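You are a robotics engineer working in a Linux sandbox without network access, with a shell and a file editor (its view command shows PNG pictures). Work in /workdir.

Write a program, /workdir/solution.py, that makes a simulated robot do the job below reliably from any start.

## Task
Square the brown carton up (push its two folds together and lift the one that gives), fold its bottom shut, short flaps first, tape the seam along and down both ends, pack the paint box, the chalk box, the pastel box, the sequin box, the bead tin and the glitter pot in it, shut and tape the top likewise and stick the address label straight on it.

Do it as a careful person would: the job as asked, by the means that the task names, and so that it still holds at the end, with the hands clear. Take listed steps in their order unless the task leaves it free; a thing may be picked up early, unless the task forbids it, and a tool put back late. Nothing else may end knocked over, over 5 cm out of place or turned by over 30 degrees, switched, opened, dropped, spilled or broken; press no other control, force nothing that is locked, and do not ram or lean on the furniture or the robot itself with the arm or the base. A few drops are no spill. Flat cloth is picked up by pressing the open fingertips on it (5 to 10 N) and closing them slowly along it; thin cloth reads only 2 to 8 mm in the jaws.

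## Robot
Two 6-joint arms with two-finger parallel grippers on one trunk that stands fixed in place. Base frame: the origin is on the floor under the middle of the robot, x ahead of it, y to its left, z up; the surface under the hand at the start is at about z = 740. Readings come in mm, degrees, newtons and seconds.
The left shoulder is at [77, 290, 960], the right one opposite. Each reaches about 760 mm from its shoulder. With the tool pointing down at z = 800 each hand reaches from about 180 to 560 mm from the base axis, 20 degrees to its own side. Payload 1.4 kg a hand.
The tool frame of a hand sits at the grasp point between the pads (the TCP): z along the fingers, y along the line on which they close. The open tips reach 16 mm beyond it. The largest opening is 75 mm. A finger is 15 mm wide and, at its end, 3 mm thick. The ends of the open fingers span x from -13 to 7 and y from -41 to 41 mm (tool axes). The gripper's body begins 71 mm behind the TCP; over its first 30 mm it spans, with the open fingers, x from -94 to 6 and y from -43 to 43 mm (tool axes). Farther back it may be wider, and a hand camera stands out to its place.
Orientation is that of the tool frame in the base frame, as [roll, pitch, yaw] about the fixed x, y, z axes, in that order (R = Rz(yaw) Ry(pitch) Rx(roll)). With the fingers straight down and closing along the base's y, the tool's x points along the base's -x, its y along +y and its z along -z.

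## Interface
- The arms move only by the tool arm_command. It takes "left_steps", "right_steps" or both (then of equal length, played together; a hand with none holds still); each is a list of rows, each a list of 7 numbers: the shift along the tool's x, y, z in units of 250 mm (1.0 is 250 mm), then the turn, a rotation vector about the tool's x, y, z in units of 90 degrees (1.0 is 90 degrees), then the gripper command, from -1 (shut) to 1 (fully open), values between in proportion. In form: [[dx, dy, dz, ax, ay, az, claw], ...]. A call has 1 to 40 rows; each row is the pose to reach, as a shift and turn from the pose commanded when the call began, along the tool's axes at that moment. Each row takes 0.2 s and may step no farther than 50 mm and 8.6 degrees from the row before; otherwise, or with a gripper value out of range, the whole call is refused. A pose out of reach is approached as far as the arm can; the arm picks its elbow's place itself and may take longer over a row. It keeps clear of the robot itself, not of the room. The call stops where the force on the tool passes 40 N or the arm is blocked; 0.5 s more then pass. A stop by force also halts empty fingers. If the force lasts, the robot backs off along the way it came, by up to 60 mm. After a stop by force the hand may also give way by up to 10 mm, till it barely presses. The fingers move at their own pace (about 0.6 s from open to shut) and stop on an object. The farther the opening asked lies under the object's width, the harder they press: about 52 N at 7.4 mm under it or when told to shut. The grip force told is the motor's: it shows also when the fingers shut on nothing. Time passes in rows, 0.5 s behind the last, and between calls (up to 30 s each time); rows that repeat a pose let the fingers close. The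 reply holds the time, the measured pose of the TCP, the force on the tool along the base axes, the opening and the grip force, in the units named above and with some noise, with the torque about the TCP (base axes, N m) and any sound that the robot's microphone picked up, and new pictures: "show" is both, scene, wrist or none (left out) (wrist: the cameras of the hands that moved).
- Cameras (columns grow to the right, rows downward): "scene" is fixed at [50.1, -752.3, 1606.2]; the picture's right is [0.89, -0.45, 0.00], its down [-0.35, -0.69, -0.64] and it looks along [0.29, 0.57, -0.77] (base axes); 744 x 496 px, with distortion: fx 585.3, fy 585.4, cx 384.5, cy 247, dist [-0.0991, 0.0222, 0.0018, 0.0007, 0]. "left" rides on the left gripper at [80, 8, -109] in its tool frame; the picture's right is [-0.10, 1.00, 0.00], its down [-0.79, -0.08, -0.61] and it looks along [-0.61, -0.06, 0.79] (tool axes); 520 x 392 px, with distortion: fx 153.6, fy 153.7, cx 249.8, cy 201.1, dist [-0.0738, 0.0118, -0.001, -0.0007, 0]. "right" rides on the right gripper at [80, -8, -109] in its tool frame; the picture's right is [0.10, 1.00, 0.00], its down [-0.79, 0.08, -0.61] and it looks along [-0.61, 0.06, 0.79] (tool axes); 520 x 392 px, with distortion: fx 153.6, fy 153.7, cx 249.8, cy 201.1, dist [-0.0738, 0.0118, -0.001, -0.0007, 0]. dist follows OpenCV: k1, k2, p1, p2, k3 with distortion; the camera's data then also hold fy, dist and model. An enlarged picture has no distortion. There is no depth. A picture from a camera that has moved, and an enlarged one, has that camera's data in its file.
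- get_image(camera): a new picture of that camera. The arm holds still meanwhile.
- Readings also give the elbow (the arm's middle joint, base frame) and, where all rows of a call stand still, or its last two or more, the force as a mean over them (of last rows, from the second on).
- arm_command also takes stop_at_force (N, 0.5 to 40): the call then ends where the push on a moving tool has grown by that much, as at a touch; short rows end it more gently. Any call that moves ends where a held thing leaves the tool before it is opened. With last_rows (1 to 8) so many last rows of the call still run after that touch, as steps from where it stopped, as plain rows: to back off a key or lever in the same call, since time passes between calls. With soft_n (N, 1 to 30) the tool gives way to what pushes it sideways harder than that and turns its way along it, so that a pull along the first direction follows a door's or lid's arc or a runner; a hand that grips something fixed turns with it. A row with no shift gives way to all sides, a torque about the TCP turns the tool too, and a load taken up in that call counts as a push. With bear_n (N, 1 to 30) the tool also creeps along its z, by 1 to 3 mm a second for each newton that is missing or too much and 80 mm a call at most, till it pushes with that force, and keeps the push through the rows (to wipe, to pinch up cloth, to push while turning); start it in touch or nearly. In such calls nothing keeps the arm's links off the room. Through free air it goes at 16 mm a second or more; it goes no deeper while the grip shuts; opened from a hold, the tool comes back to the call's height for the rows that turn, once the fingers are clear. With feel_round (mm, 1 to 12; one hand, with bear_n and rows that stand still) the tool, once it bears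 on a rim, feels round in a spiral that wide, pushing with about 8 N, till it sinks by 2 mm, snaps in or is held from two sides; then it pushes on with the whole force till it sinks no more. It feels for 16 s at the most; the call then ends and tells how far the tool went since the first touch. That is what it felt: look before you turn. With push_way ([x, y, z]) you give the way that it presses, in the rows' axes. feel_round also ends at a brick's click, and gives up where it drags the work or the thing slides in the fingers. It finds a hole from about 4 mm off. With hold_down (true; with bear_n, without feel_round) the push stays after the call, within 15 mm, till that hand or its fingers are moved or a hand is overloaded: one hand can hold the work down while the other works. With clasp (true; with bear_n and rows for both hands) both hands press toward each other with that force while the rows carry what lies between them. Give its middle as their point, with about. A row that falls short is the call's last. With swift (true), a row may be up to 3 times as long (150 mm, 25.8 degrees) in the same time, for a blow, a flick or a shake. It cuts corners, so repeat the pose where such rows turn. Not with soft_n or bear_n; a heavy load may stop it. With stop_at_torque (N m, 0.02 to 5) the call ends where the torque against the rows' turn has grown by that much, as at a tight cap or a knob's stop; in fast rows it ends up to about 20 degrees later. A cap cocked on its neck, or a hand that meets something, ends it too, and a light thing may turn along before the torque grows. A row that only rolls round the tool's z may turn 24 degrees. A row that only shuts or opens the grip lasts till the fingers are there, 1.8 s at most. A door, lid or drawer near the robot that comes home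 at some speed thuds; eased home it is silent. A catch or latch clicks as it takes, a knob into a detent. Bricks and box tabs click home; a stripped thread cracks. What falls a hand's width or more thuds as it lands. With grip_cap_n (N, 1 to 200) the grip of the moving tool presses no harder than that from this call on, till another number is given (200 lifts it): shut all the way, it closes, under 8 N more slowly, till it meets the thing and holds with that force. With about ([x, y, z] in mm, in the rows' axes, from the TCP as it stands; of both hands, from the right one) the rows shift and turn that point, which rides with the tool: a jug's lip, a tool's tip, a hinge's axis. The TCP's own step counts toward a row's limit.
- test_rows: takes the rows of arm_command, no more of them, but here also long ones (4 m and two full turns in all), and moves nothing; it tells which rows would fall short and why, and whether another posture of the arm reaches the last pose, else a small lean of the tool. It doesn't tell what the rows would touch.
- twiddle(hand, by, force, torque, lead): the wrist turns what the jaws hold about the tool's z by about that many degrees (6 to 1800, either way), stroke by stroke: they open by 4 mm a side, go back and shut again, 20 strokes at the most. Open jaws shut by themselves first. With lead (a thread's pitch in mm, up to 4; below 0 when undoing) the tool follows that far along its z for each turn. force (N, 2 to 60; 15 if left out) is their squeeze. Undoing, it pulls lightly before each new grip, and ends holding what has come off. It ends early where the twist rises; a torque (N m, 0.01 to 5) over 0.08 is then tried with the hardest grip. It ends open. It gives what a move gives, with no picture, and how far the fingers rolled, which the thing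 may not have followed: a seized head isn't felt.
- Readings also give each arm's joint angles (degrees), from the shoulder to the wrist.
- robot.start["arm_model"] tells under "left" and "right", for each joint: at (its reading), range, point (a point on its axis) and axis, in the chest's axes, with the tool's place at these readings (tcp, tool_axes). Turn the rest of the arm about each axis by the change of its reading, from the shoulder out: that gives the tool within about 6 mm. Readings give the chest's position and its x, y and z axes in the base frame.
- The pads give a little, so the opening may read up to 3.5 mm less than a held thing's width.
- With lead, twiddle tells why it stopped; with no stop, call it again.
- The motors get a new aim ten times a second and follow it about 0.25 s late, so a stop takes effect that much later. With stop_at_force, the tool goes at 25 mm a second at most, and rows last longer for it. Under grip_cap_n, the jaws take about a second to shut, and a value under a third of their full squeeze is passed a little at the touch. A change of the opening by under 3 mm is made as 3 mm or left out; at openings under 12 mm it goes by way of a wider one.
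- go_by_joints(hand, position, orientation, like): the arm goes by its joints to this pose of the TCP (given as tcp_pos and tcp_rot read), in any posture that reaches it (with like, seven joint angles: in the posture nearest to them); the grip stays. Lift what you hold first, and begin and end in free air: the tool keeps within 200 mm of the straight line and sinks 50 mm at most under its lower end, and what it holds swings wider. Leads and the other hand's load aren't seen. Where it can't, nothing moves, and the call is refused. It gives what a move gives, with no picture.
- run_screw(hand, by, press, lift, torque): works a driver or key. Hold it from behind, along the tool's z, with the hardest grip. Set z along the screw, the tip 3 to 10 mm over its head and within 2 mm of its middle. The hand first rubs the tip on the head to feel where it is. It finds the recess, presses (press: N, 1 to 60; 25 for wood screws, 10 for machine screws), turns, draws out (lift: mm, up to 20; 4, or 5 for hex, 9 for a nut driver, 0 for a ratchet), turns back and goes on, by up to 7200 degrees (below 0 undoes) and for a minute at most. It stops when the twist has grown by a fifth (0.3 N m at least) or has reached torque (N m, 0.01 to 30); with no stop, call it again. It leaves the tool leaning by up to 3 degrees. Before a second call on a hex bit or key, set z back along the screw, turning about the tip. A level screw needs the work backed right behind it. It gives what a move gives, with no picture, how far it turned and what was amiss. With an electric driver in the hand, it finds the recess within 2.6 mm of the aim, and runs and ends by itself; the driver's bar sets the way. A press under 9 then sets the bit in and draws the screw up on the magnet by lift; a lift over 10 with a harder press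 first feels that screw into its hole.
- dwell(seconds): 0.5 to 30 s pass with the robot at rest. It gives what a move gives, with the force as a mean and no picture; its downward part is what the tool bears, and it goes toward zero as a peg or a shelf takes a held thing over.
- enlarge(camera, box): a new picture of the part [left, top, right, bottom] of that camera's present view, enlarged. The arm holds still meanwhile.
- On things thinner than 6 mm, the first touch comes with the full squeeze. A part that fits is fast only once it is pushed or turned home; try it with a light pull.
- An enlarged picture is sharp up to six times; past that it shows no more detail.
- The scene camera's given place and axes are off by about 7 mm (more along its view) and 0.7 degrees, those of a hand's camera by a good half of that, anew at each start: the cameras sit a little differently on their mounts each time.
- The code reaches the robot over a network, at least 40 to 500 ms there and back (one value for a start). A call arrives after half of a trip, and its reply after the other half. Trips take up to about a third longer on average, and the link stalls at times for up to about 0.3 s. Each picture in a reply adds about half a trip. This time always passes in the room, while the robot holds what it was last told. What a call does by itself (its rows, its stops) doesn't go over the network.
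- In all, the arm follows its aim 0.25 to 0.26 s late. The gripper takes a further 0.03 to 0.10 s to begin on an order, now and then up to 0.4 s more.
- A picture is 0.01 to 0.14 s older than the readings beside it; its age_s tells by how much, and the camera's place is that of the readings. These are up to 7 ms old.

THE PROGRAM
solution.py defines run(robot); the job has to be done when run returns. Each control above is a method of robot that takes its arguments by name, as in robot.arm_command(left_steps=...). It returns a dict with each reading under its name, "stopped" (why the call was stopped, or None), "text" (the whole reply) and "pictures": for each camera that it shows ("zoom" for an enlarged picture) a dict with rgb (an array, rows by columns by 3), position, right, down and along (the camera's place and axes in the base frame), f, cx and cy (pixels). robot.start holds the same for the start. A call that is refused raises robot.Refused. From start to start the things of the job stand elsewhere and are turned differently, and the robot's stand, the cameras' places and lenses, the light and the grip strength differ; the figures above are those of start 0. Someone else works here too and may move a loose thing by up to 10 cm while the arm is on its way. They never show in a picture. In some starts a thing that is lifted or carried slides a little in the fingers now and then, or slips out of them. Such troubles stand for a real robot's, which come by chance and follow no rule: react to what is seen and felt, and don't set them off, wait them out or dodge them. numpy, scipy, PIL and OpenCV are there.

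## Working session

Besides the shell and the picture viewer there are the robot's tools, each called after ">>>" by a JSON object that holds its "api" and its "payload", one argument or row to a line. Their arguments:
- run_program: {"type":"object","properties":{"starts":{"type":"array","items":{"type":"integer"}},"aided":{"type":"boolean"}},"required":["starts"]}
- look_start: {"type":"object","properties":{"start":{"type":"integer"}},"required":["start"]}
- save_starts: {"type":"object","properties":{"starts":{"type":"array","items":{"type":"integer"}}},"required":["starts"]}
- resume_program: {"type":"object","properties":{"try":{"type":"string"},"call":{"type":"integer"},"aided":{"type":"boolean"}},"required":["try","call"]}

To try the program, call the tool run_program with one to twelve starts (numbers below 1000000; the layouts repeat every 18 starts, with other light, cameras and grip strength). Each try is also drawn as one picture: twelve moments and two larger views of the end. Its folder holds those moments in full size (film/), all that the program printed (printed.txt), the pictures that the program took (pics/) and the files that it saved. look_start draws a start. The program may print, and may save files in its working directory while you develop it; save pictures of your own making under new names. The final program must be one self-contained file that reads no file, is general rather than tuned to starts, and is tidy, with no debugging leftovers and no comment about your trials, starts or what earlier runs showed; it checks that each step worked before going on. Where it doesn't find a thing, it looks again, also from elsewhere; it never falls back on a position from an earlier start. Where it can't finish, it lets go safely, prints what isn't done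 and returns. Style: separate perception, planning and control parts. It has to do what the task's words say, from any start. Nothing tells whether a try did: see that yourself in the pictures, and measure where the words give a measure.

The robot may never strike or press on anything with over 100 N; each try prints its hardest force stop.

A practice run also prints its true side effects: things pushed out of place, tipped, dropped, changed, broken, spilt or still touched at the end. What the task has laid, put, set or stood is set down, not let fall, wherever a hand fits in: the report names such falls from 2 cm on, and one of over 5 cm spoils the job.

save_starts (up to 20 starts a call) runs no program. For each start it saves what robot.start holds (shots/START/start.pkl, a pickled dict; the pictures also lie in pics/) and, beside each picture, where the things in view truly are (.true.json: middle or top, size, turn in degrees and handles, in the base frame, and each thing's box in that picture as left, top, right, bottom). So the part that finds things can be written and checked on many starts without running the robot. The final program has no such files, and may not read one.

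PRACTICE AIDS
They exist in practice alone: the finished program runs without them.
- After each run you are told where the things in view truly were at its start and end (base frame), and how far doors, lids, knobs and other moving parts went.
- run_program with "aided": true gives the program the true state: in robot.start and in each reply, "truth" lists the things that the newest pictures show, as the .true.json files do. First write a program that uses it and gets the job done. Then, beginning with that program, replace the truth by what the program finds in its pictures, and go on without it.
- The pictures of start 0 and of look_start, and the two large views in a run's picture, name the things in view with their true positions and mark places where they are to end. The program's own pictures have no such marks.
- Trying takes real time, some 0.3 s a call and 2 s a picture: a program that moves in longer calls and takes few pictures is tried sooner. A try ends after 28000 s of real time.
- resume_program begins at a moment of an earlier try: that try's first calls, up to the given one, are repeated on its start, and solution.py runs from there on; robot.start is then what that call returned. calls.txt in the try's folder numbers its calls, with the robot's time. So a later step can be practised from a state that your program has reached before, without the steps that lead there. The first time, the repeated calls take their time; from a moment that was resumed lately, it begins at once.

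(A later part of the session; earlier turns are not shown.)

```bash
cd /workdir && cat m/e_plan.py m/e_plan2.py
```

```text
# ====================================================================================================== planning
class Path(namedtuple('Path', 'poses wrenches')):
    """Tool poses, each with the force and torque (N m, about the TCP) that the tool is to exert there."""

    @classmethod
    def through(cls, poses, force=(0, 0, 0), at=FINGERTIP):
        poses = np.reshape(poses, (-1, 4, 4))
        force = np.broadcast_to(np.asarray(force, float), (len(poses), 3))
        return cls(poses, np.hstack([force, np.cross(rotate(poses, at), force) / 1000]))

    def then(self, other):
        return Path(np.concatenate([self.poses, other.poses]), np.concatenate([self.wrenches, other.wrenches]))

    def part(self, first, last=None):
        return Path(self.poses[first:last], self.wrenches[first:last])

    def divided(self, counts):
        """The path after its first pose, each leg cut into so many steps."""
        legs = [(k, np.arange(1, n + 1) / n) for k, n in enumerate(counts)]
        return Path(np.concatenate([between(*self.poses[k:k + 2], s) for k, s in legs]),
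                    np.concatenate([self.wrenches[k] + np.outer(s, self.wrenches[k + 1] - self.wrenches[k]) for k, s in legs]))


Load = namedtuple('Load', 'balls centre weight')  # what a hand holds, in its tool frame
NO_LOAD = Load(np.zeros((0, 4)), np.zeros(3), 0.0)


class Gauge:
    """Measures how far an arm stays from the things, from the robot and from the other arm, less an allowance."""

    def __init__(self, hand, carried, boxes, other, touching):
        self.hand, self.carried, self.boxes, self.other = hand, carried, boxes, other
        self.first = TIP_BALLS if touching else 0

    def __call__(self, q):
        centres, radii = arm_balls(self.hand, q, self.carried)
        near = centres[..., self.first:, :]
        padded = radii[self.first:] + np.minimum(0.04 * norm(near - centres[..., :1, :]), 12)
        low, high = near.reshape(-1, 3).min(0), near.reshape(-1, 3).max(0)
        free = near[..., 2] - TABLE
        for box in self.boxes:
            corners = box.corners().reshape(-1, 3)
            if np.all(corners.min(0) < high + 80) and np.all(corners.max(0) > low - 80):
                free = np.minimum(free, box.distance(near))
        for box in TRUNK_BOXES:
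            free[..., :-UPPER_ARM_BALLS] = np.minimum(free[..., :-UPPER_ARM_BALLS], box.distance(near[..., :-UPPER_ARM_BALLS, :]) - 12)
        free = (free - padded).min(-1)
        n = len(self.carried)
        own = self.apart((centres[..., :n, :], radii[:n]), (centres[..., n + 2:, :], radii[n + 2:]))
        free = np.minimum(free, own - 8)
        return free if self.other is None else np.minimum(free, self.apart((centres, radii), self.other) - 20)

    @staticmethod
    def apart(some, others):
        (a, ra), (b, rb) = some, others
        squares = (a * a).sum(-1)[..., :, None] + (b * b).sum(-1)[..., None, :] - 2 * a @ np.swapaxes(b, -1, -2)
        return (np.sqrt(np.maximum(squares, 0)) - ra[:, None] - rb).min((-1, -2))


class Planner:
    """Finds tool poses, and ways between them, that the arms reach without touching anything."""
    ROOM = 4.0  # degrees to be left to the joints' ends

    def __init__(self, arms):
        self.arms, self.obstacles = arms, {}

    def gauge(self, hand, opening=None, touching=False, without=(), boxes=(), other=True):
        """`other`: the other arm as it stands (True), not at all (None), or at given tool poses."""
        arm, second = self.arms[hand], self.arms[OTHER[hand]]
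        if other is not None:
            other = arm_balls(second.hand, inverse(second.hand, second.goal if other is True else other)[0], second.balls())
        boxes = list(boxes) + [box for name, some in self.obstacles.items() if name not in without for box in some]
        return Gauge(hand, arm.balls(opening, loaded=not touching), boxes, other, touching)

    def choose(self, gauge, build, centre, spread, cost=None, rounds=5):
        """The parameters near `centre` whose poses, build(parameters)[:, waypoint], are easiest; and the margin left."""
        centre, spread = np.asarray(centre, float), np.asarray(spread, float)

        def margins(tried):
            poses = build(tried)
            q, room = inverse(gauge.hand, poses)
            return room.min(-1) - self.ROOM, gauge(q).min(-1), poses

        def merit(tried):
            room, free, poses = margins(tried)
            ease = sum(4 * np.minimum(m, 0) + 6 * np.tanh(np.maximum(m, 0) / 8) for m in (room, free))
            return ease - (((tried - centre) / spread) ** 2).sum(-1) - (cost(poses) if cost else 0)

        best, _ = search(merit, centre, spread, rounds)
        return best, min(float(m[0]) for m in margins(best[None])[:2])

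    def solve(self, gauge, build, centre, spread, what, cost=None, least=-3.0):
        """The easiest parameters and their poses; raises Trouble if even they leave too little room."""
        for widen in (1, 2):
            best, margin = self.choose(gauge, build, centre, widen * np.asarray(spread, float), cost, 3 + widen * len(centre) // 2)
            if margin >= least:
                return best, build(best[None])[0]
        raise Trouble(f'the {gauge.hand} arm has no room to {what}')

    def viewpoint(self, hand, points, sight, spread=(20, 10, 40, 50), gauge=None):
        """A tool pose from which the camera sees these points; `sight` is heading, downward pitch, distance and roll."""
        gauge = gauge or self.gauge(hand)
        middle = (points.min(0) + points.max(0)) / 2

        def build(p):
            axes = tool_axes(p[:, [0, 1, 3]])
            return pose(middle - p[:, 2:3] * axes[..., 2], axes @ rot(EY, p[:, 4]))[:, None] @ pose(-eye_of(hand))

        def hidden(poses):
            T = poses[:, 0]
            rays = apply_each(inv(T), points) - eye_of(hand)
            outside = (np.abs(heading(rays[..., [2, 0]]) + 38) > 49) | (np.abs(heading(rays[..., [2, 1]])) > 50)
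            blocked = covered(rays, gauge.carried[:-CAMERA_BALLS, :3] - eye_of(hand), gauge.carried[:-CAMERA_BALLS, 3])
            if gauge.other is not None:
                blocked |= covered(rays, apply_each(inv(T), gauge.other[0]) - eye_of(hand), gauge.other[1])
            return 30 * (outside | blocked).mean(-1)

        best, margin = self.choose(gauge, build, (*sight, 8), (*spread, 10), hidden)
        if margin < -2:
            raise Trouble('no place to look from')
        return build(best[None])[0, 0]

    def route(self, hand, goal, gauge=None):
        """Tool poses that lead from where the hand is to `goal`, straight in the joints or by way of two postures; or None."""
        gauge = gauge or self.gauge(hand)
        ends = np.stack([self.arms[hand].goal, goal])
        q_ends, rooms = inverse(hand, ends)
        free_ends, random = gauge(q_ends), np.random.default_rng(1)
        share = np.linspace(0, 1, 11)[1:, None]
        for attempt in range(10):
            if attempt == 0:
                vias = between_postures(q_ends, vec(1, 2)[None] / 3)
            else:
                back = ends @ pose(-EZ * random.uniform(0, 30 * attempt, (50, 2, 1)))
                moved = shifted(back, random.normal(0, 12 * attempt, (50, 2, 3)) + EZ * random.uniform(0, 60 + 30 * attempt, (50, 2, 1)))
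                vias = inverse(hand, moved)[0]
                vias += (vias[:, ::-1] - vias) * random.uniform(0, 0.6, (50, 2, 6)) * (random.random((50, 2, 1)) < 0.5)
                vias = np.clip(vias, JOINT_RANGE[:, 0] + 8, JOINT_RANGE[:, 1] - 8)
            stops = np.concatenate([np.broadcast_to(q_ends[0], vias[:, :1].shape), vias, np.broadcast_to(q_ends[1], vias[:, :1].shape)], 1)
            q = (stops[:, :-1, None] + share * np.diff(stops, axis=1)[:, :, None]).reshape(len(stops), -1, 6)
            distances, angles = gap(forward(hand, q)[..., None, :, :], ends)
            needed = np.minimum(14, (free_ends - 1.5 + 0.12 * (distances + angles)).min(-1))
            good = np.all((gauge(q) >= needed) & (joint_room(q) >= min(self.ROOM, *rooms) - 1), -1)
            if good.any():
                lengths = np.abs(np.diff(stops, axis=1) * (2, 2, 2, 1, 1, 0.5)).max(-1).sum(-1)
                return forward(hand, paced(hand, stops[np.argmin(np.where(good, lengths, np.inf))]))
        return None


def covered(rays, centres, radii):
    """Which of the rays from the origin meet a ball before their end."""
    along = unit(rays) @ np.swapaxes(centres, -1, -2)
    inside = (centres * centres).sum(-1)[..., None, :] - along ** 2 < radii ** 2
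    return np.any(inside & (along > 0) & (along < norm(rays)[..., None]), -1)


def between_postures(q, share):
    return q[0] + share[..., None] * (q[1] - q[0])


def paced(hand, stops, step=32.0, turn=6.5):
    """Postures along the straight lines between these, a row apart."""
    q = np.concatenate([between_postures(stops[k:k + 2], np.linspace(0, 1, 30)) for k in range(len(stops) - 1)])
    poses = forward(hand, q)
    distances, angles = gap(poses[:-1], poses[1:])
    rows = np.r_[0, np.cumsum(np.maximum(distances / step, angles / turn) + 1e-6)]
    marks = np.linspace(0, rows[-1], int(rows[-1]) + 2)[1:]
    return np.stack([np.interp(marks, rows, joint) for joint in q.T], -1)


def blend(knots, marks, places):
    """Knots (stack, knot, value), given at `marks`, interpolated at `places`."""
    return np.einsum('kw,nkc->nwc', [np.interp(places, marks, one) for one in np.eye(len(marks))], knots)


def clearance(points, boxes):
    """The least distance from the points of each shape in a stack to any of the boxes."""
    return np.min([box.distance(points).min(-1) for box in boxes], 0)


# ------------------------------------------------------------------------------------------- squaring the carton up
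LIFT_SHEARS, STOP_UNTIL = vec(14, 24, 34, 44), 104.0  # through which shears the right fold is lifted; up to which the left one is held


def plan_stop(planner, tube, lean):
    """The left tips over the table next to the left fold, on it, and out of the leaning tube's way."""
    points = vec(0, LENGTH / 2 + 4, 0) + vec(0, (25, 0, 40), (70, 0, 50))
    gauge = planner.gauge('left', 0, touching=True, other=None)
    return planner.solve(gauge, lambda p: tube.frame @ tip_at(points, leaning(p[:, None])), (12, -lean, 0), (14, 6, 14), 'hold the left fold')[1]


def plan_lift(planner, tube):
    """The right tips over the table, on it, at the right fold, and then lifting that along its arc."""
    points = np.vstack([vec(0, -LENGTH / 2 - WIDTH + vec(-30, -14, 0), (60, 0, 0)),
                        vec(0, -LENGTH / 2 - WIDTH * cos(LIFT_SHEARS), WIDTH * sin(LIFT_SHEARS))])
    gauge = planner.gauge('right', 0, touching=True, other=None)
    return planner.solve(gauge, lambda p: tube.frame @ tip_at(points, leaning(p[:, None])), (5, 32, 0), (14, 4, 8), 'lift the right fold')[1]


def plan_shear(planner, tube, shears):
    """The right tips coming up to the right wall, then pushing it through these angles."""
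    shears = np.r_[shears[0], shears[0], shears]
    points = apply(Tube(tube.frame, shears).short_wall(-1), (0, 18 - WIDTH, -4))
    points[:2] += rotate(tube.frame, ((0, -60, 50), (0, -35, 0)))
    nominal = vec(8, np.interp(shears, (50, 90, 130, 170), (65, 55, 35, 10)), 0)

    def build(p):
        return tip_at(points, tube.frame[:3, :3] @ leaning(nominal + blend(p.reshape(-1, 2, 3), (40, 140), shears)))

    gauge = planner.gauge('right', 0, touching=True, without=['carton'], other=None)
    return planner.solve(gauge, build, np.zeros(6), (14, 6, 14, 14, 6, 14), 'push the right wall')[1]


# ------------------------------------------------------------------------------------- carrying between both hands
def plan_clasp(planner, hand, frames, rolls, half, spin, carton_at):
    """One hand's poses for carrying the carton between the fingertips, with a way in before and a way out behind.

    `frames` are level, midway between the tips and with y through them; the tips turn about that line by `rolls`.
    They keep their grip only while the fingers are nearly level.
    """
    s, ends = SIDE[hand], np.r_[0, 0, np.arange(len(frames)), -1, -1]
    frames, rolls = frames[ends], np.asarray(rolls, float)[ends]
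    away = np.zeros((len(ends), 3))
    away[[0, 1, -2, -1]] = ((0, 50 * s, 60), (0, 25 * s, 0), (0, 25 * s, 0), (0, 50 * s, 60))
    places = np.clip(np.arange(len(ends)) - 2, 0, len(ends) - 5) / (len(ends) - 5)

    def build(p):
        ahead = sin(blend(p[:, 1:, None], np.linspace(0, 1, 4), places)[..., 0])
        fingers = unit(vec(ahead, -s * np.sqrt(1 - ahead ** 2), -0.235))
        swing = np.cross(-s * EY, fingers)
        swing = from_rotvec((unit(swing) * np.degrees(np.arcsin(norm(swing)))[..., None]).reshape(-1, 3)).reshape(*ahead.shape, 3, 3)
        return frames @ tip_at(s * half * EY + away, swing @ aim(-s * EY, rotate(rot(EY, p[:, :1] + rolls), -EX)))

    gauge = planner.gauge(hand, 0, touching=True, without=['carton'], boxes=carton_at(frames, rolls), other=None)
    return planner.solve(gauge, build, (spin, 12, 12, 12, 12), (25, 13, 13, 13, 13), 'clasp the carton')[1]


# --------------------------------------------------------------------------------------------------- the flaps
def crease_torque(angles):
    """N mm that it takes to fold a flap on."""
    return np.interp(angles, (0, 15, 90, 150), (0, 240, 360, 370))


def plan_fold(planner, hand, carton, k, angles):
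    """A hand coming up to flap k and folding it through these angles, and the forces for that."""
    angles = np.r_[angles[0], angles[0], angles]
    radii, side = np.interp(angles, (0, 90, 140), (68, 61, 58)), carton.side(k)
    flaps = carton.flap(k, angles)
    points = apply(flaps, vec(0, 4, radii))
    points[:2] += rotate(side, ((0, 35, 60), (0, 16, 4)))
    inward = heading(-side[:3, 1])
    nominal = vec(0.5 * inward - 35 * SIDE[hand], np.interp(angles, (0, 90, 150), (22, 48, 72)), 0)
    middle = -(WIDTH if k % 2 else LENGTH) / 2
    others_half = Box.spanning(side, (-130, middle - 80, 0), (130, middle + 9, 220))
    others = [carton.flap_box(j) for j in range(4) if j % 2 != k % 2] + [others_half]

    def build(p):
        return tip_at(points, tool_axes(nominal + blend(p.reshape(-1, 3, 3), (0, 75, 150), angles)))

    gauge = planner.gauge(hand, 0, touching=True, without=['carton'], boxes=carton.wall_boxes() + others + [carton.flap_box(k, angles)], other=None)
    poses = planner.solve(gauge, build, np.zeros(9), (16, 9, 25) * 3, 'fold a flap')[1]
    return poses, -flaps[:, :3, 1] * (crease_torque(angles) / radii)[:, None]


def plan_turn(planner, carton, goal):
    """A hand that takes the carton by an upright long flap, and its poses: above, on the flap, along the way, above."""
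    frames = between(carton.frame, goal, np.r_[0, np.linspace(0, 1, 7), 1])
    above, options = vec(60, *np.zeros(7), 60), []
    for hand, k, way in itertools.product(HANDS, (1, 3), (0, 180)):
        flap = frames @ inv(carton.frame) @ carton.flap(k)

        def build(p, flap=flap, way=way):
            return raised(flap @ pose(vec(p[:, :1], 0, FLAP - 10), leaning(vec(p[:, 1:], 0, way))), above)

        best, margin = planner.choose(planner.gauge(hand, 40, without=['carton'], other=None), build, (0, 0), (40, 20))
        options.append((min(margin, 12) - 0.05 * norm(best), hand, build(best[None])[0]))
    merit, hand, poses = max(options, key=lambda option: option[0])
    if merit < -5:
        raise Trouble('neither arm has room to turn the carton')
    return hand, poses


def plan_seam_hold(planner, carton, first):
    """The left hand's open fingers over both long flaps, then pressing them from the angle `first` to flat; with openings and forces."""
    angles = np.r_[first, np.linspace(first, 90, 6)]
    radius = max(70.0, (WIDTH / 2 + 3 - FULL_OPENING / 2) / sin(first))
    radii = np.interp(angles, (first, 90), (radius, 70))
    points = apply(inv(carton.frame) @ carton.flap(3, angles), vec(0, 4, radii))
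    openings = np.minimum(2 * points[:, 0], FULL_OPENING)
    points = vec(0, 10, points[:, 2] + 45 * (np.arange(7) == 0))

    def build(p):
        return carton.frame @ tip_at(points, tool_axes(vec(p[:, :1], blend(p[:, 1:, None], (45, 90), angles)[..., 0], 0)))

    gauge = planner.gauge('left', FULL_OPENING, touching=True, without=['carton'], boxes=carton.wall_boxes(), other=None)
    poses = planner.solve(gauge, build, (-88, 50, 60), (3, 6, 6), 'hold the seam')[1]
    return poses, openings, 2 * crease_torque(angles) * 1.1 / radii * sin(angles)


def plan_press(planner, hand, frame, points, angles, other=None):
    """Closed fingertips that reach these points of a frame, and the places above them, in one posture near `angles`."""
    points = np.asarray(points, float)
    places = np.concatenate([points + 35 * EZ, points])
    gauge = planner.gauge(hand, 0, touching=True, other=other)
    poses = planner.solve(gauge, lambda p: frame @ tip_at(places, tool_axes(p[:, None])), angles, (20, 8, 30), 'press on the carton')[1]
    return poses[len(points):]


# ------------------------------------------------------------------------------------------------------ the tape gun
TAPING_GRIP, TURNING_GRIP = vec(-195, -2, 20, 180), vec(-190, -2, 10, 0)
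UPRIGHT, LEANING = 88.0, 47.0  # the handle's slope at the near and at the far end of the seam
DOWN_THE_ENDS = 55.0


def gun_load(grip):
    local = inv(gun_grip(grip))
    return Load(np.column_stack([apply_each(local, GUN_BALLS[:, :3]), GUN_BALLS[:, 3]]), apply(local, GUN_CENTRE), GUN_WEIGHT)


def taping_pose(carton, y, z, slope):
    """The gun's frame with its roller across the seam at y, z from the middle of the carton's top."""
    x = -vec(0, cos(slope), sin(slope))
    return carton.frame @ pose(vec(0, y, carton.top + np.asarray(z, float)), aim(np.broadcast_to(-EX, x.shape), x))


def plan_gun_grasp(planner, gun, grip):
    """The easiest grip near this one for the lying gun, and the margin that it leaves."""
    def build(p):
        return raised(gun @ gun_grip(grip + p * (0, 0, 1, 0))[:, None], vec(70, 0))

    best, margin = planner.choose(planner.gauge('right', 50, touching=True, without=['gun'], other=None), build, (0,), (5,), rounds=2)
    return grip + best * vec(0, 0, 1, 0), margin


def plan_gun_place(planner, gun, keep_clear):
    """A place near this one where the lying gun can be taken with either grip."""
    gauge = planner.gauge('right', 50, touching=True, without=['gun', 'carton'], other=None)
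    boxes = keep_clear + [box for name, some in planner.obstacles.items() if name not in ('gun', 'carton') for box in some]
    handle, balls = pose((TAPING_GRIP[0], 32.5, 0)), GUN_BALLS[:, :3]
    rightmost = apply_each(gun, balls)[:, 1].min()

    def frames(p):
        return lying(p, GUN_LYING) @ inv(handle)

    def build(p):
        return raised(frames(p)[:, None] @ gun_grip([TAPING_GRIP, TURNING_GRIP] * 2), vec(0, 0, 70, 70))

    def cost(poses):
        points = apply_each(poses[:, 0] @ inv(gun_grip(TAPING_GRIP)), balls)
        free = np.min([(box.distance(points) - GUN_BALLS[:, 3]).min(-1) for box in boxes], 0)
        return np.maximum(25 - free, 0) + 0.5 * np.maximum(rightmost - 70 - points[..., 1].min(-1), 0)

    here = flat_place(gun @ handle)
    return frames(planner.solve(gauge, build, here + (0, 0, 25), (40, 40, 30), 'turn the tape gun', cost, 0)[0])


# ---------------------------------------------------------------------------------------------------- the goods
ROW = 32.0  # the goods are piled in two stacks, this far to either side of the seam, clear of the short flaps' swing
STACKS = {'paint box': (1, None), 'chalk box': (-1, None), 'pastel box': (-1, 'chalk box'), 'sequin box': (1, 'paint box'),
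          'bead tin': (1, 'sequin box'), 'glitter pot': (-1, 'pastel box')}


def packed_pose(carton, good):
    (row, below), height = STACKS[good.name], 2 * CARD
    while below:
        height += next(other.size[2] for other in GOODS if other.name == below)
        below = STACKS[below][1]
    return carton.frame @ level_pose(row * ROW, 0, height, 90)


def good_load(good, grip):
    length, width, height = good.size
    centres = vec(np.linspace(-1, 1, 3) * (length - width + 20) / 2, 0, height / 2)
    return Load(np.column_stack([apply_each(inv(grip), centres), np.full(3, width / 2 + 2)]), np.zeros(3), 0.6)


def plan_pick(planner, good, frame, destination, lean=6.0):
    """The left tool's poses at the good and at its destination, the grip in the good's frame, and the margin left.

    A box may be taken either way round and a round good from any side; the fingers lean only along the faces that they hold.
    """
    gauge = planner.gauge('left', good.size[1] + 10, touching=True, without=[good.name], other=None)

    def grips(p):
        return pose(vec(0 if good.round else np.clip(p[..., 0], -20, 20), 0, FINGERTIP[2] + 7), leaning(vec(p[..., 1], 0, 0)))

    options = []
    for here, there in itertools.product((0, 90, 180, 270) if good.round else (0, 180), (0, 180)):
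        def build(p, here=here, there=there):
            at = [turned(frame, EZ, here + good.round * p[:, 2]), turned(destination, EZ, there + p[:, 3])]
            return raised((np.stack(at, 1) @ grips(p)[:, None])[:, [0, 0, 1, 1, 1]], vec(0, 70, 0, 60, 120))

        best, margin = planner.choose(gauge, build, np.zeros(4), (8, lean, 30, lean / 2), rounds=4)
        options.append((min(margin, 8) - 0.1 * abs(best[1]), *build(best[None])[0, [0, 2]], grips(best), margin))
    return max(options, key=lambda option: option[0])[1:]


# ---------------------------------------------------------------------------------------------------- the label
LABEL_FROM_SEAM = 41.0


def label_tool(label, x, z, pitch):
    """The right tool lying on its side, in line with the label."""
    return label @ pose(vec(x, 0, z), tool_axes(vec(0, pitch, 90)))


def plan_station(planner, sheet):
    """Where the carton is to stand while it is worked on."""
    places = vec(min(sheet[0, 3] - 168, 400), np.arange(-120, 1, 10), TABLE + 10)
    goods = [box for good in GOODS for box in planner.obstacles[good.name]]
    free = np.minimum(clearance(places[:, None], goods), 185) + 0.5 * np.minimum(clearance(places[:, None], planner.obstacles['gun']), 300)
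    return places[np.argmax(free - 0.1 * np.abs(places[:, 1] + 50)), :2]


def plan_staging(planner, good):
    """A free place near the left arm for a good that lies too far away to be taken upright."""
    places = np.array([(x, y, TABLE + 10) for x in range(330, 520, 20) for y in range(130, 400, 20)], float)
    free = clearance(places[:, None], [box for name, some in planner.obstacles.items() if name != good.name for box in some])
    place = places[np.argmax(np.minimum(free, 110) - 0.1 * norm(places[:, :2] - (430, 270)))]
    return level_pose(*place[:2], TABLE, 0)
```

```bash
cd /workdir && cat m/f_control.py m/g_job.py
```

```text
# ======================================================================================================= control
class Arm:
    """What is known of one arm. `tool` and `goal` are true poses; `read` and `sent` are in the motors' terms."""

    def __init__(self, hand):
        self.hand, self.load, self.wrench, self.adrift = hand, NO_LOAD, np.zeros(6), True
        self.q = self.read = self.tool = self.goal = self.sent = self.opening = self.asked_opening = self.force = None

    def balls(self, opening=None, loaded=True):
        own = hand_balls(self.opening if opening is None else opening)
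        return np.vstack([own[:-CAMERA_BALLS], self.load.balls[:None if loaded else 0], own[-CAMERA_BALLS:]])

    @property
    def tip(self):
        return apply(self.tool, FINGERTIP)

    @property
    def idle(self):
        return self.load.weight == 0 and not self.wrench.any()


class Rig:
    """Moves the arms along paths of true poses and forces, and takes pictures with their cameras."""
    MOST_ROWS = 40

    def __init__(self, robot):
        self.robot, self.calibration, self.heard = robot, Calibration(), ''
        self.arms = {hand: Arm(hand) for hand in HANDS}
        self.take_in(robot.start)
        self.lenses = {hand: Lens(robot.start['pictures'][hand], self.arms[hand].read) for hand in HANDS}
        for arm in self.arms.values():
            arm.goal, arm.sent, arm.asked_opening = arm.tool, arm.read, arm.opening

    def take_in(self, reply):
        for hand, arm in self.arms.items():
            if f'{hand}_tcp_pos' in reply:
                arm.read = pose(reply[f'{hand}_tcp_pos'], Rotation.from_euler('xyz', reply[f'{hand}_tcp_rot'], degrees=True).as_matrix())
                arm.q = inverse(hand, arm.read)[0]
                arm.tool = self.calibration.tool(hand, arm.q)
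                arm.opening = float(reply[f'{hand}_opening'])
                arm.force = np.array(reply.get(f'{hand}_mean force', reply[f'{hand}_wrist_force']), float)
        self.heard += ''.join(line for line in reply.get('text', '').splitlines() if line.startswith('heard'))
        return reply.get('stopped') or ('out of reach' if 'out of reach' in reply.get('text', '') else None)

    def recalibrate(self, calibration):
        self.calibration = calibration
        for hand, arm in self.arms.items():
            arm.tool = arm.goal = calibration.tool(hand, arm.q)

    def commands(self, hand, path):
        """The poses to ask for: beyond the path by as much as the soft joints give under its forces and the load."""
        load = self.arms[hand].load
        wrenches = path.wrenches + Path.through(path.poses, EZ * load.weight, load.centre).wrenches
        q, _ = self.calibration.readings(hand, path.poses)
        q = q + np.degrees(np.einsum('kij,kj->ki', jacobian(hand, q), wrenches) / STIFFNESS)
        return forward(hand, np.clip(q, JOINT_RANGE[:, 0] + (1, 1, 18, 1, 2, 1), JOINT_RANGE[:, 1] - (1, 1, 1, 1, 2, 1)))

    def move(self, paths, step=33.0, turn=6.8, hold=0, opening=None, **options):
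        """Plays paths of equal length, one a hand, and tells why that was stopped, or None."""
        rows, needs = {}, []
        for hand, path in paths.items():
            arm = self.arms[hand]
            rows[hand] = Path(arm.goal[None], arm.wrench[None]).then(path if isinstance(path, Path) else Path.through(path))
            for poses in (rows[hand].poses, np.concatenate([arm.sent[None], self.commands(hand, rows[hand].part(1))])):
                distances, angles = gap(poses[:-1], poses[1:])
                needs += [distances / step, angles / turn]
            if opening is not None:
                arm.asked_opening = opening
        counts = np.maximum(np.ceil(np.max(needs, 0) - 0.15), 1).astype(int)
        rows = {hand: path.divided(counts) for hand, path in rows.items()}
        for _ in range(hold):
            rows = {hand: path.then(path.part(-1)) for hand, path in rows.items()}
        for first in range(0, counts.sum() + hold, self.MOST_ROWS):
            stopped = self.send({hand: path.part(first, first + self.MOST_ROWS) for hand, path in rows.items()}, options)
            if stopped:
                return stopped
        return None

    def send(self, rows, options):
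        commands = {hand: self.commands(hand, path) for hand, path in rows.items()}
        steps = {}
        for hand, poses in commands.items():
            local = inv(self.arms[hand].sent) @ poses
            claw = np.full(len(poses), np.clip(2 * self.arms[hand].asked_opening / FULL_OPENING - 1, -1, 1))
            steps[f'{hand}_steps'] = np.column_stack([place_of(local) / 250, rotvec(local[:, :3, :3]) / 90, claw]).tolist()
        reply = self.robot.arm_command(**steps, **options)
        stopped = self.take_in(reply)
        for hand, path in rows.items():
            arm = self.arms[hand]
            if stopped:
                arm.goal, arm.sent, arm.wrench, arm.adrift = arm.tool, arm.read, np.zeros(6), True
            else:
                arm.goal, arm.sent, arm.wrench = path.poses[-1], commands[hand][-1], path.wrenches[-1]
        return stopped

    def anchor(self, hand):
        """In free air: makes the robot's commanded pose the one that is meant, where a stop may have parted them."""
        arm = self.arms[hand]
        distance, angle = gap(arm.read, arm.sent)
        if arm.adrift or distance > 9 or angle > 3.5:
            sent = self.commands(hand, Path.through(arm.goal))[0]
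            angles = Rotation.from_matrix(sent[:3, :3]).as_euler('xyz', degrees=True)
            try:
                arm.adrift = bool(self.take_in(self.robot.go_by_joints(hand=hand, position=place_of(sent).tolist(), orientation=angles.tolist())))
            except self.robot.Refused:
                return
            arm.sent = arm.read if arm.adrift else sent
            self.wait(0.6)

    def wait(self, seconds):
        self.take_in(self.robot.dwell(seconds=seconds))

    def grip(self, hand, opening, **options):
        """Sets the fingers and tells the opening that they come to."""
        arm = self.arms[hand]
        self.move({hand: Path(arm.goal[None], arm.wrench[None])}, hold=3, opening=opening, **options)
        return arm.opening

    def look(self, hand, points):
        """A picture from the hand's camera, enlarged to these points."""
        lens, arm = self.lenses[hand], self.arms[hand]
        box = lens.box_around(apply_each(inv(arm.tool), points))
        picture = self.robot.enlarge(camera=hand, box=box)['pictures']['zoom']
        second = self.arms[OTHER[hand]]
        own = arm.balls(loaded=False)[:-CAMERA_BALLS]
        screens = [(apply_each(arm.tool, own[:, :3]), own[:, 3]),
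                   arm_balls(second.hand, inverse(second.hand, second.tool)[0], second.balls(loaded=False))]
        return View(picture, hand, lens, self.calibration, screens)


class Tracker:
    """Keeps a point of a tool on its way against unknown forces, with a force that it sums up from the point's errors."""

    def __init__(self, arm, point=FINGERTIP, gain=0.5, limit=7.0):
        self.arm, self.point, self.gain, self.limit = arm, point, gain, limit
        self.trim, self.pressing = np.zeros(3), np.zeros(3)

    def path(self, poses, force=(0, 0, 0), pressing=False):
        """With `pressing`, the force is what counts along its own direction, and not the place."""
        self.pressing = unit(force) * pressing
        self.trim = self.across(self.trim)
        return Path.through(poses, force + self.trim, self.point)

    def across(self, v):
        return v - self.pressing * (self.pressing @ v)

    def error(self):
        return apply(self.arm.goal, self.point) - apply(self.arm.tool, self.point)

    def learn(self):
        """Takes the present error into account and tells how large it is."""
        error = self.across(self.error())
        self.trim = self.across(self.trim + self.gain * point_stiffness(self.arm.hand, self.arm.q, self.point) @ error)
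        self.trim *= min(1.0, self.limit / max(norm(self.trim), 1e-9))
        return norm(error)


# ======================================================================================================= the job
def block(low, high):
    return Box.spanning(pose(), low, high)


def grid(xs, ys, zs):
    return np.array(list(itertools.product(xs, ys, zs)), float)


def spread_out(points, factor):
    return points.mean(0) + (points - points.mean(0)) * factor


def outline(boxes):
    return np.concatenate(corners_of(boxes))


class Hands:
    """Free-air moves and looks: planning and control put together."""

    def __init__(self, robot):
        self.rig = Rig(robot)
        self.arms = self.rig.arms
        self.planner = Planner(self.arms)
        self.obstacles = self.planner.obstacles

    def move(self, paths, **options):
        stopped = self.rig.move(paths, **options)
        if stopped:
            raise Trouble(f'a move was stopped: {stopped}')

    def go(self, hand, goal, opening=None, **gauge_options):
        """Takes the hand to a pose through free air; an idle arm that is in the way is parked."""
        arm, second = self.arms[hand], self.arms[OTHER[hand]]
        if arm.adrift:
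            self.rig.anchor(hand)
        widest = max(arm.opening, opening or 0)
        alone, beside = (self.planner.gauge(hand, widest, **gauge_options, other=other) for other in (None, True))
        q = inverse(hand, goal)[0]
        way = None if beside(q) < min(alone(q), 0) and second.idle else self.planner.route(hand, goal, beside)
        if way is None and second.idle:
            self.park(second.hand)
            way = self.planner.route(hand, goal, self.planner.gauge(hand, widest, **gauge_options))
        if way is None:
            raise Trouble(f'no free way for the {hand} arm')
        self.move({hand: way}, hold=1, opening=opening)
        self.rig.anchor(hand)

    def park(self, hand):
        way = self.planner.route(hand, tip_at(vec(290, 390 * SIDE[hand], 1060), tool_axes((15 * SIDE[hand], 70, 0))))
        if way is not None:
            self.move({hand: way})

    def view(self, hand, points, sight, **search_options):
        self.go(hand, self.planner.viewpoint(hand, points, sight, **search_options))
        return self.rig.look(hand, points)

    def view_from_above(self, hand, points, distance, attempt=0):
        """Each further attempt looks from another side."""
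        facing = heading(points.mean(0) - vec(100, 330 * SIDE[hand], 0))
        turn, pitch, farther = ((0, 58, 1), (-30, 72, 1.15), (30, 48, 1.15), (0, 82, 1.3))[attempt % 4]
        return self.view(hand, points, (facing + turn * SIDE[hand], pitch, distance * farther, 0))

    def follow(self, trackers, targets, tolerance, **options):
        """Moves the tracked hands through their targets, (pose, force) each, while they keep up; tells how many they reached."""
        for reached, row in enumerate(zip(*targets)):
            self.move({t.arm.hand: t.path(*target) for t, target in zip(trackers, row)}, **options)
            if max([tracker.learn() for tracker in trackers]) > tolerance:
                return reached
        return len(targets[0])


class Bench(Hands):
    """Keeps track of where the things are. Each see_ method looks, again and from elsewhere if need be."""
    ATTEMPTS = 4

    def __init__(self, robot):
        super().__init__(robot)
        self.sheet = self.tube = self.carton = self.gun = self.label = None
        self.goods = {}

    def look_for_sheet(self, hand, guess):
        """A view of the whole sheet from this hand, and the sheet's frame in it. `guess` is a frame, or None."""
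        region = np.vstack([grid((520, 700), (-420, -100, 300), (TABLE,)), grid((660, 840), (-420, -100, 300), (1000,))])
        for pitch in (30, 36, 24, 45, 30):
            points = region if guess is None else spread_out(sheet_corners(guess), 1.3)
            sight = (0.6 * heading(points.mean(0) - shoulder(hand)), pitch, 560 if guess is None else 480, 0)
            view = self.view(hand, points, sight, spread=(12, 6, 40, 15))
            plane, share = find_sheet(view)
            if share > 0.88 and guess is not None:
                return view, plane
            guess = plane if share > 0.65 else None
        raise Trouble('the instruction sheet was not found')

    def calibrate(self):
        """Measures the arms' errors by looking at the instruction sheet from many postures."""
        self.obstacles['unknown'] = [block((140, -900, TABLE), (1200, 900, 850))]
        self.obstacles['sheet'] = [block((490, -900, TABLE), (1200, 900, 1030))]
        sightings, target, plane = [], None, None
        for hand in ('right', 'left'):
            self.park(OTHER[hand])
            self.rig.grip(hand, 0)
            view, plane = self.look_for_sheet(hand, plane)
            self.obstacles['sheet'] = sheet_boxes(shifted(plane, -50 * EX))
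            target = target or SheetPrint(view, plane)
            facing, own = heading(place_of(plane) - shoulder(hand)), [target.sighting(view, plane)]
            for turn, pitch, distance, roll in ((-25, 25, 330, 75), (20, 55, 330, 80), (0, 60, 300, 0), (-20, 55, 330, -80),
                                                (25, 20, 330, -70), (0, 12, 330, 20)):
                view = self.view(hand, sheet_corners(plane), (facing + turn, pitch, distance, roll), spread=(12, 8, 40, 20))
                own.append(target.sighting(view, plane))
            own = [sighting for sighting in own if sighting]
            if len(own) < 4:
                raise Trouble(f'the {hand} camera saw too little of the instruction sheet')
            self.rig.lenses[hand].white = paper_white(own)
            sightings += own
        calibration, self.sheet, error = calibrate(sightings, plane)
        if error > 1.0:
            raise Trouble('the pictures of the instruction sheet do not agree')
        self.rig.recalibrate(calibration)
        self.obstacles['sheet'] = sheet_boxes(self.sheet)

    def hiders(self, *names):
        return corners_of([box for name in names for box in self.obstacles.get(name, [])])

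    def see(self, what, hands, points, distance, find, least=0.55):
        """`find` gets views of these points; gives what it finds once the pictures agree with that."""
        for attempt in range(self.ATTEMPTS):
            area = spread_out(points, 1 + 0.4 * attempt)
            found = find([self.view_from_above(hand, area, distance, attempt) for hand in hands])
            if found.agreement >= least and found.shown >= 0.6:
                return found.value
        raise Trouble(f'{what} was not found')

    def see_tube(self):
        points = grid((150, 600), (-400, 260), (TABLE,)) if self.tube is None else spread_out(outline(self.tube.boxes()), 1.25)
        self.set_tube(self.see('the carton', HANDS, points, 430, lambda views: find_tube(views, self.tube, self.hiders('gun'))))

    def set_tube(self, tube):
        self.tube, self.obstacles['carton'] = tube, tube.boxes()

    def see_carton(self, hands=HANDS):
        points = spread_out(outline(self.carton.boxes()), 1.3)
        self.set_carton(self.see('the carton', hands, points, 420, lambda views: find_carton(views, self.carton, self.hiders('gun'))))

    def set_carton(self, carton):
        self.carton, self.obstacles['carton'] = carton, carton.boxes()

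    def see_gun(self):
        if self.gun is None:
            self.set_gun(self.see('the tape gun', ['right'], grid((200, 650), (-600, -230), (TABLE,)), 430, find_gun, 0.3))
        points = spread_out(outline(gun_boxes(self.gun)), 1.3)
        self.set_gun(self.see('the tape gun', ['right'], points, 320, lambda views: find_gun(views, self.gun, self.hiders('carton'))))

    def set_gun(self, gun):
        self.gun, self.obstacles['gun'] = gun, gun_boxes(gun)

    def see_label(self):
        hiders = [sheet_corners(self.sheet)]
        if self.label is None:
            points = grid((530, 820), (-600, -220), (TABLE + 40,))
            self.label = self.see('the label', ['right'], points, 400, lambda views: find_label(views, None, hiders))
        points = spread_out(feeder_box(self.label).corners(), 1.8)
        self.label = self.see('the label', ['right'], points, 270, lambda views: find_label(views, self.label, hiders))
        self.obstacles['feeder'] = [feeder_box(self.label)]

    def search_goods(self, goods):
        """Finds these goods roughly, anywhere on the table's left."""
        views, area = [], grid((190, 470, 750), (80, 300, 540), (TABLE,))
        for attempt in range(self.ATTEMPTS):
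            views.append(self.view_from_above('left', area, 440, attempt))
            found = {good: find_good(views, good, hiders=self.hiders('carton') + [sheet_corners(self.sheet)]) for good in goods if attempt}
            for good in [good for good in found if found[good].agreement >= 0.25]:
                self.set_good(good, found[good].value)
                goods = [other for other in goods if other != good]
            if not goods:
                return
        raise Trouble(f'the {goods[0].name} was not found')

    def see_good(self, good):
        for attempt in range(self.ATTEMPTS):
            guess = self.goods[good]
            view = self.view_from_above('left', drum(guess, 110, 0, 30), 260, attempt)
            found = find_good([view], good, guess, 110, self.hiders('carton'))
            if found.agreement >= 0.33 and found.shown > 0.85:
                return self.set_good(good, found.value)
            self.search_goods([good])
        raise Trouble(f'the {good.name} was not seen well')

    def set_good(self, good, frame):
        self.goods[good], self.obstacles[good.name] = frame, [good.box(frame)]

    def survey(self):
        self.see_tube()
        self.see_gun()
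        self.see_label()
        self.search_goods(GOODS)
        self.obstacles['unknown'] = [block((0, 560, TABLE), (1200, 1200, 800)), block((0, -1200, TABLE), (1200, -640, 800))]
```

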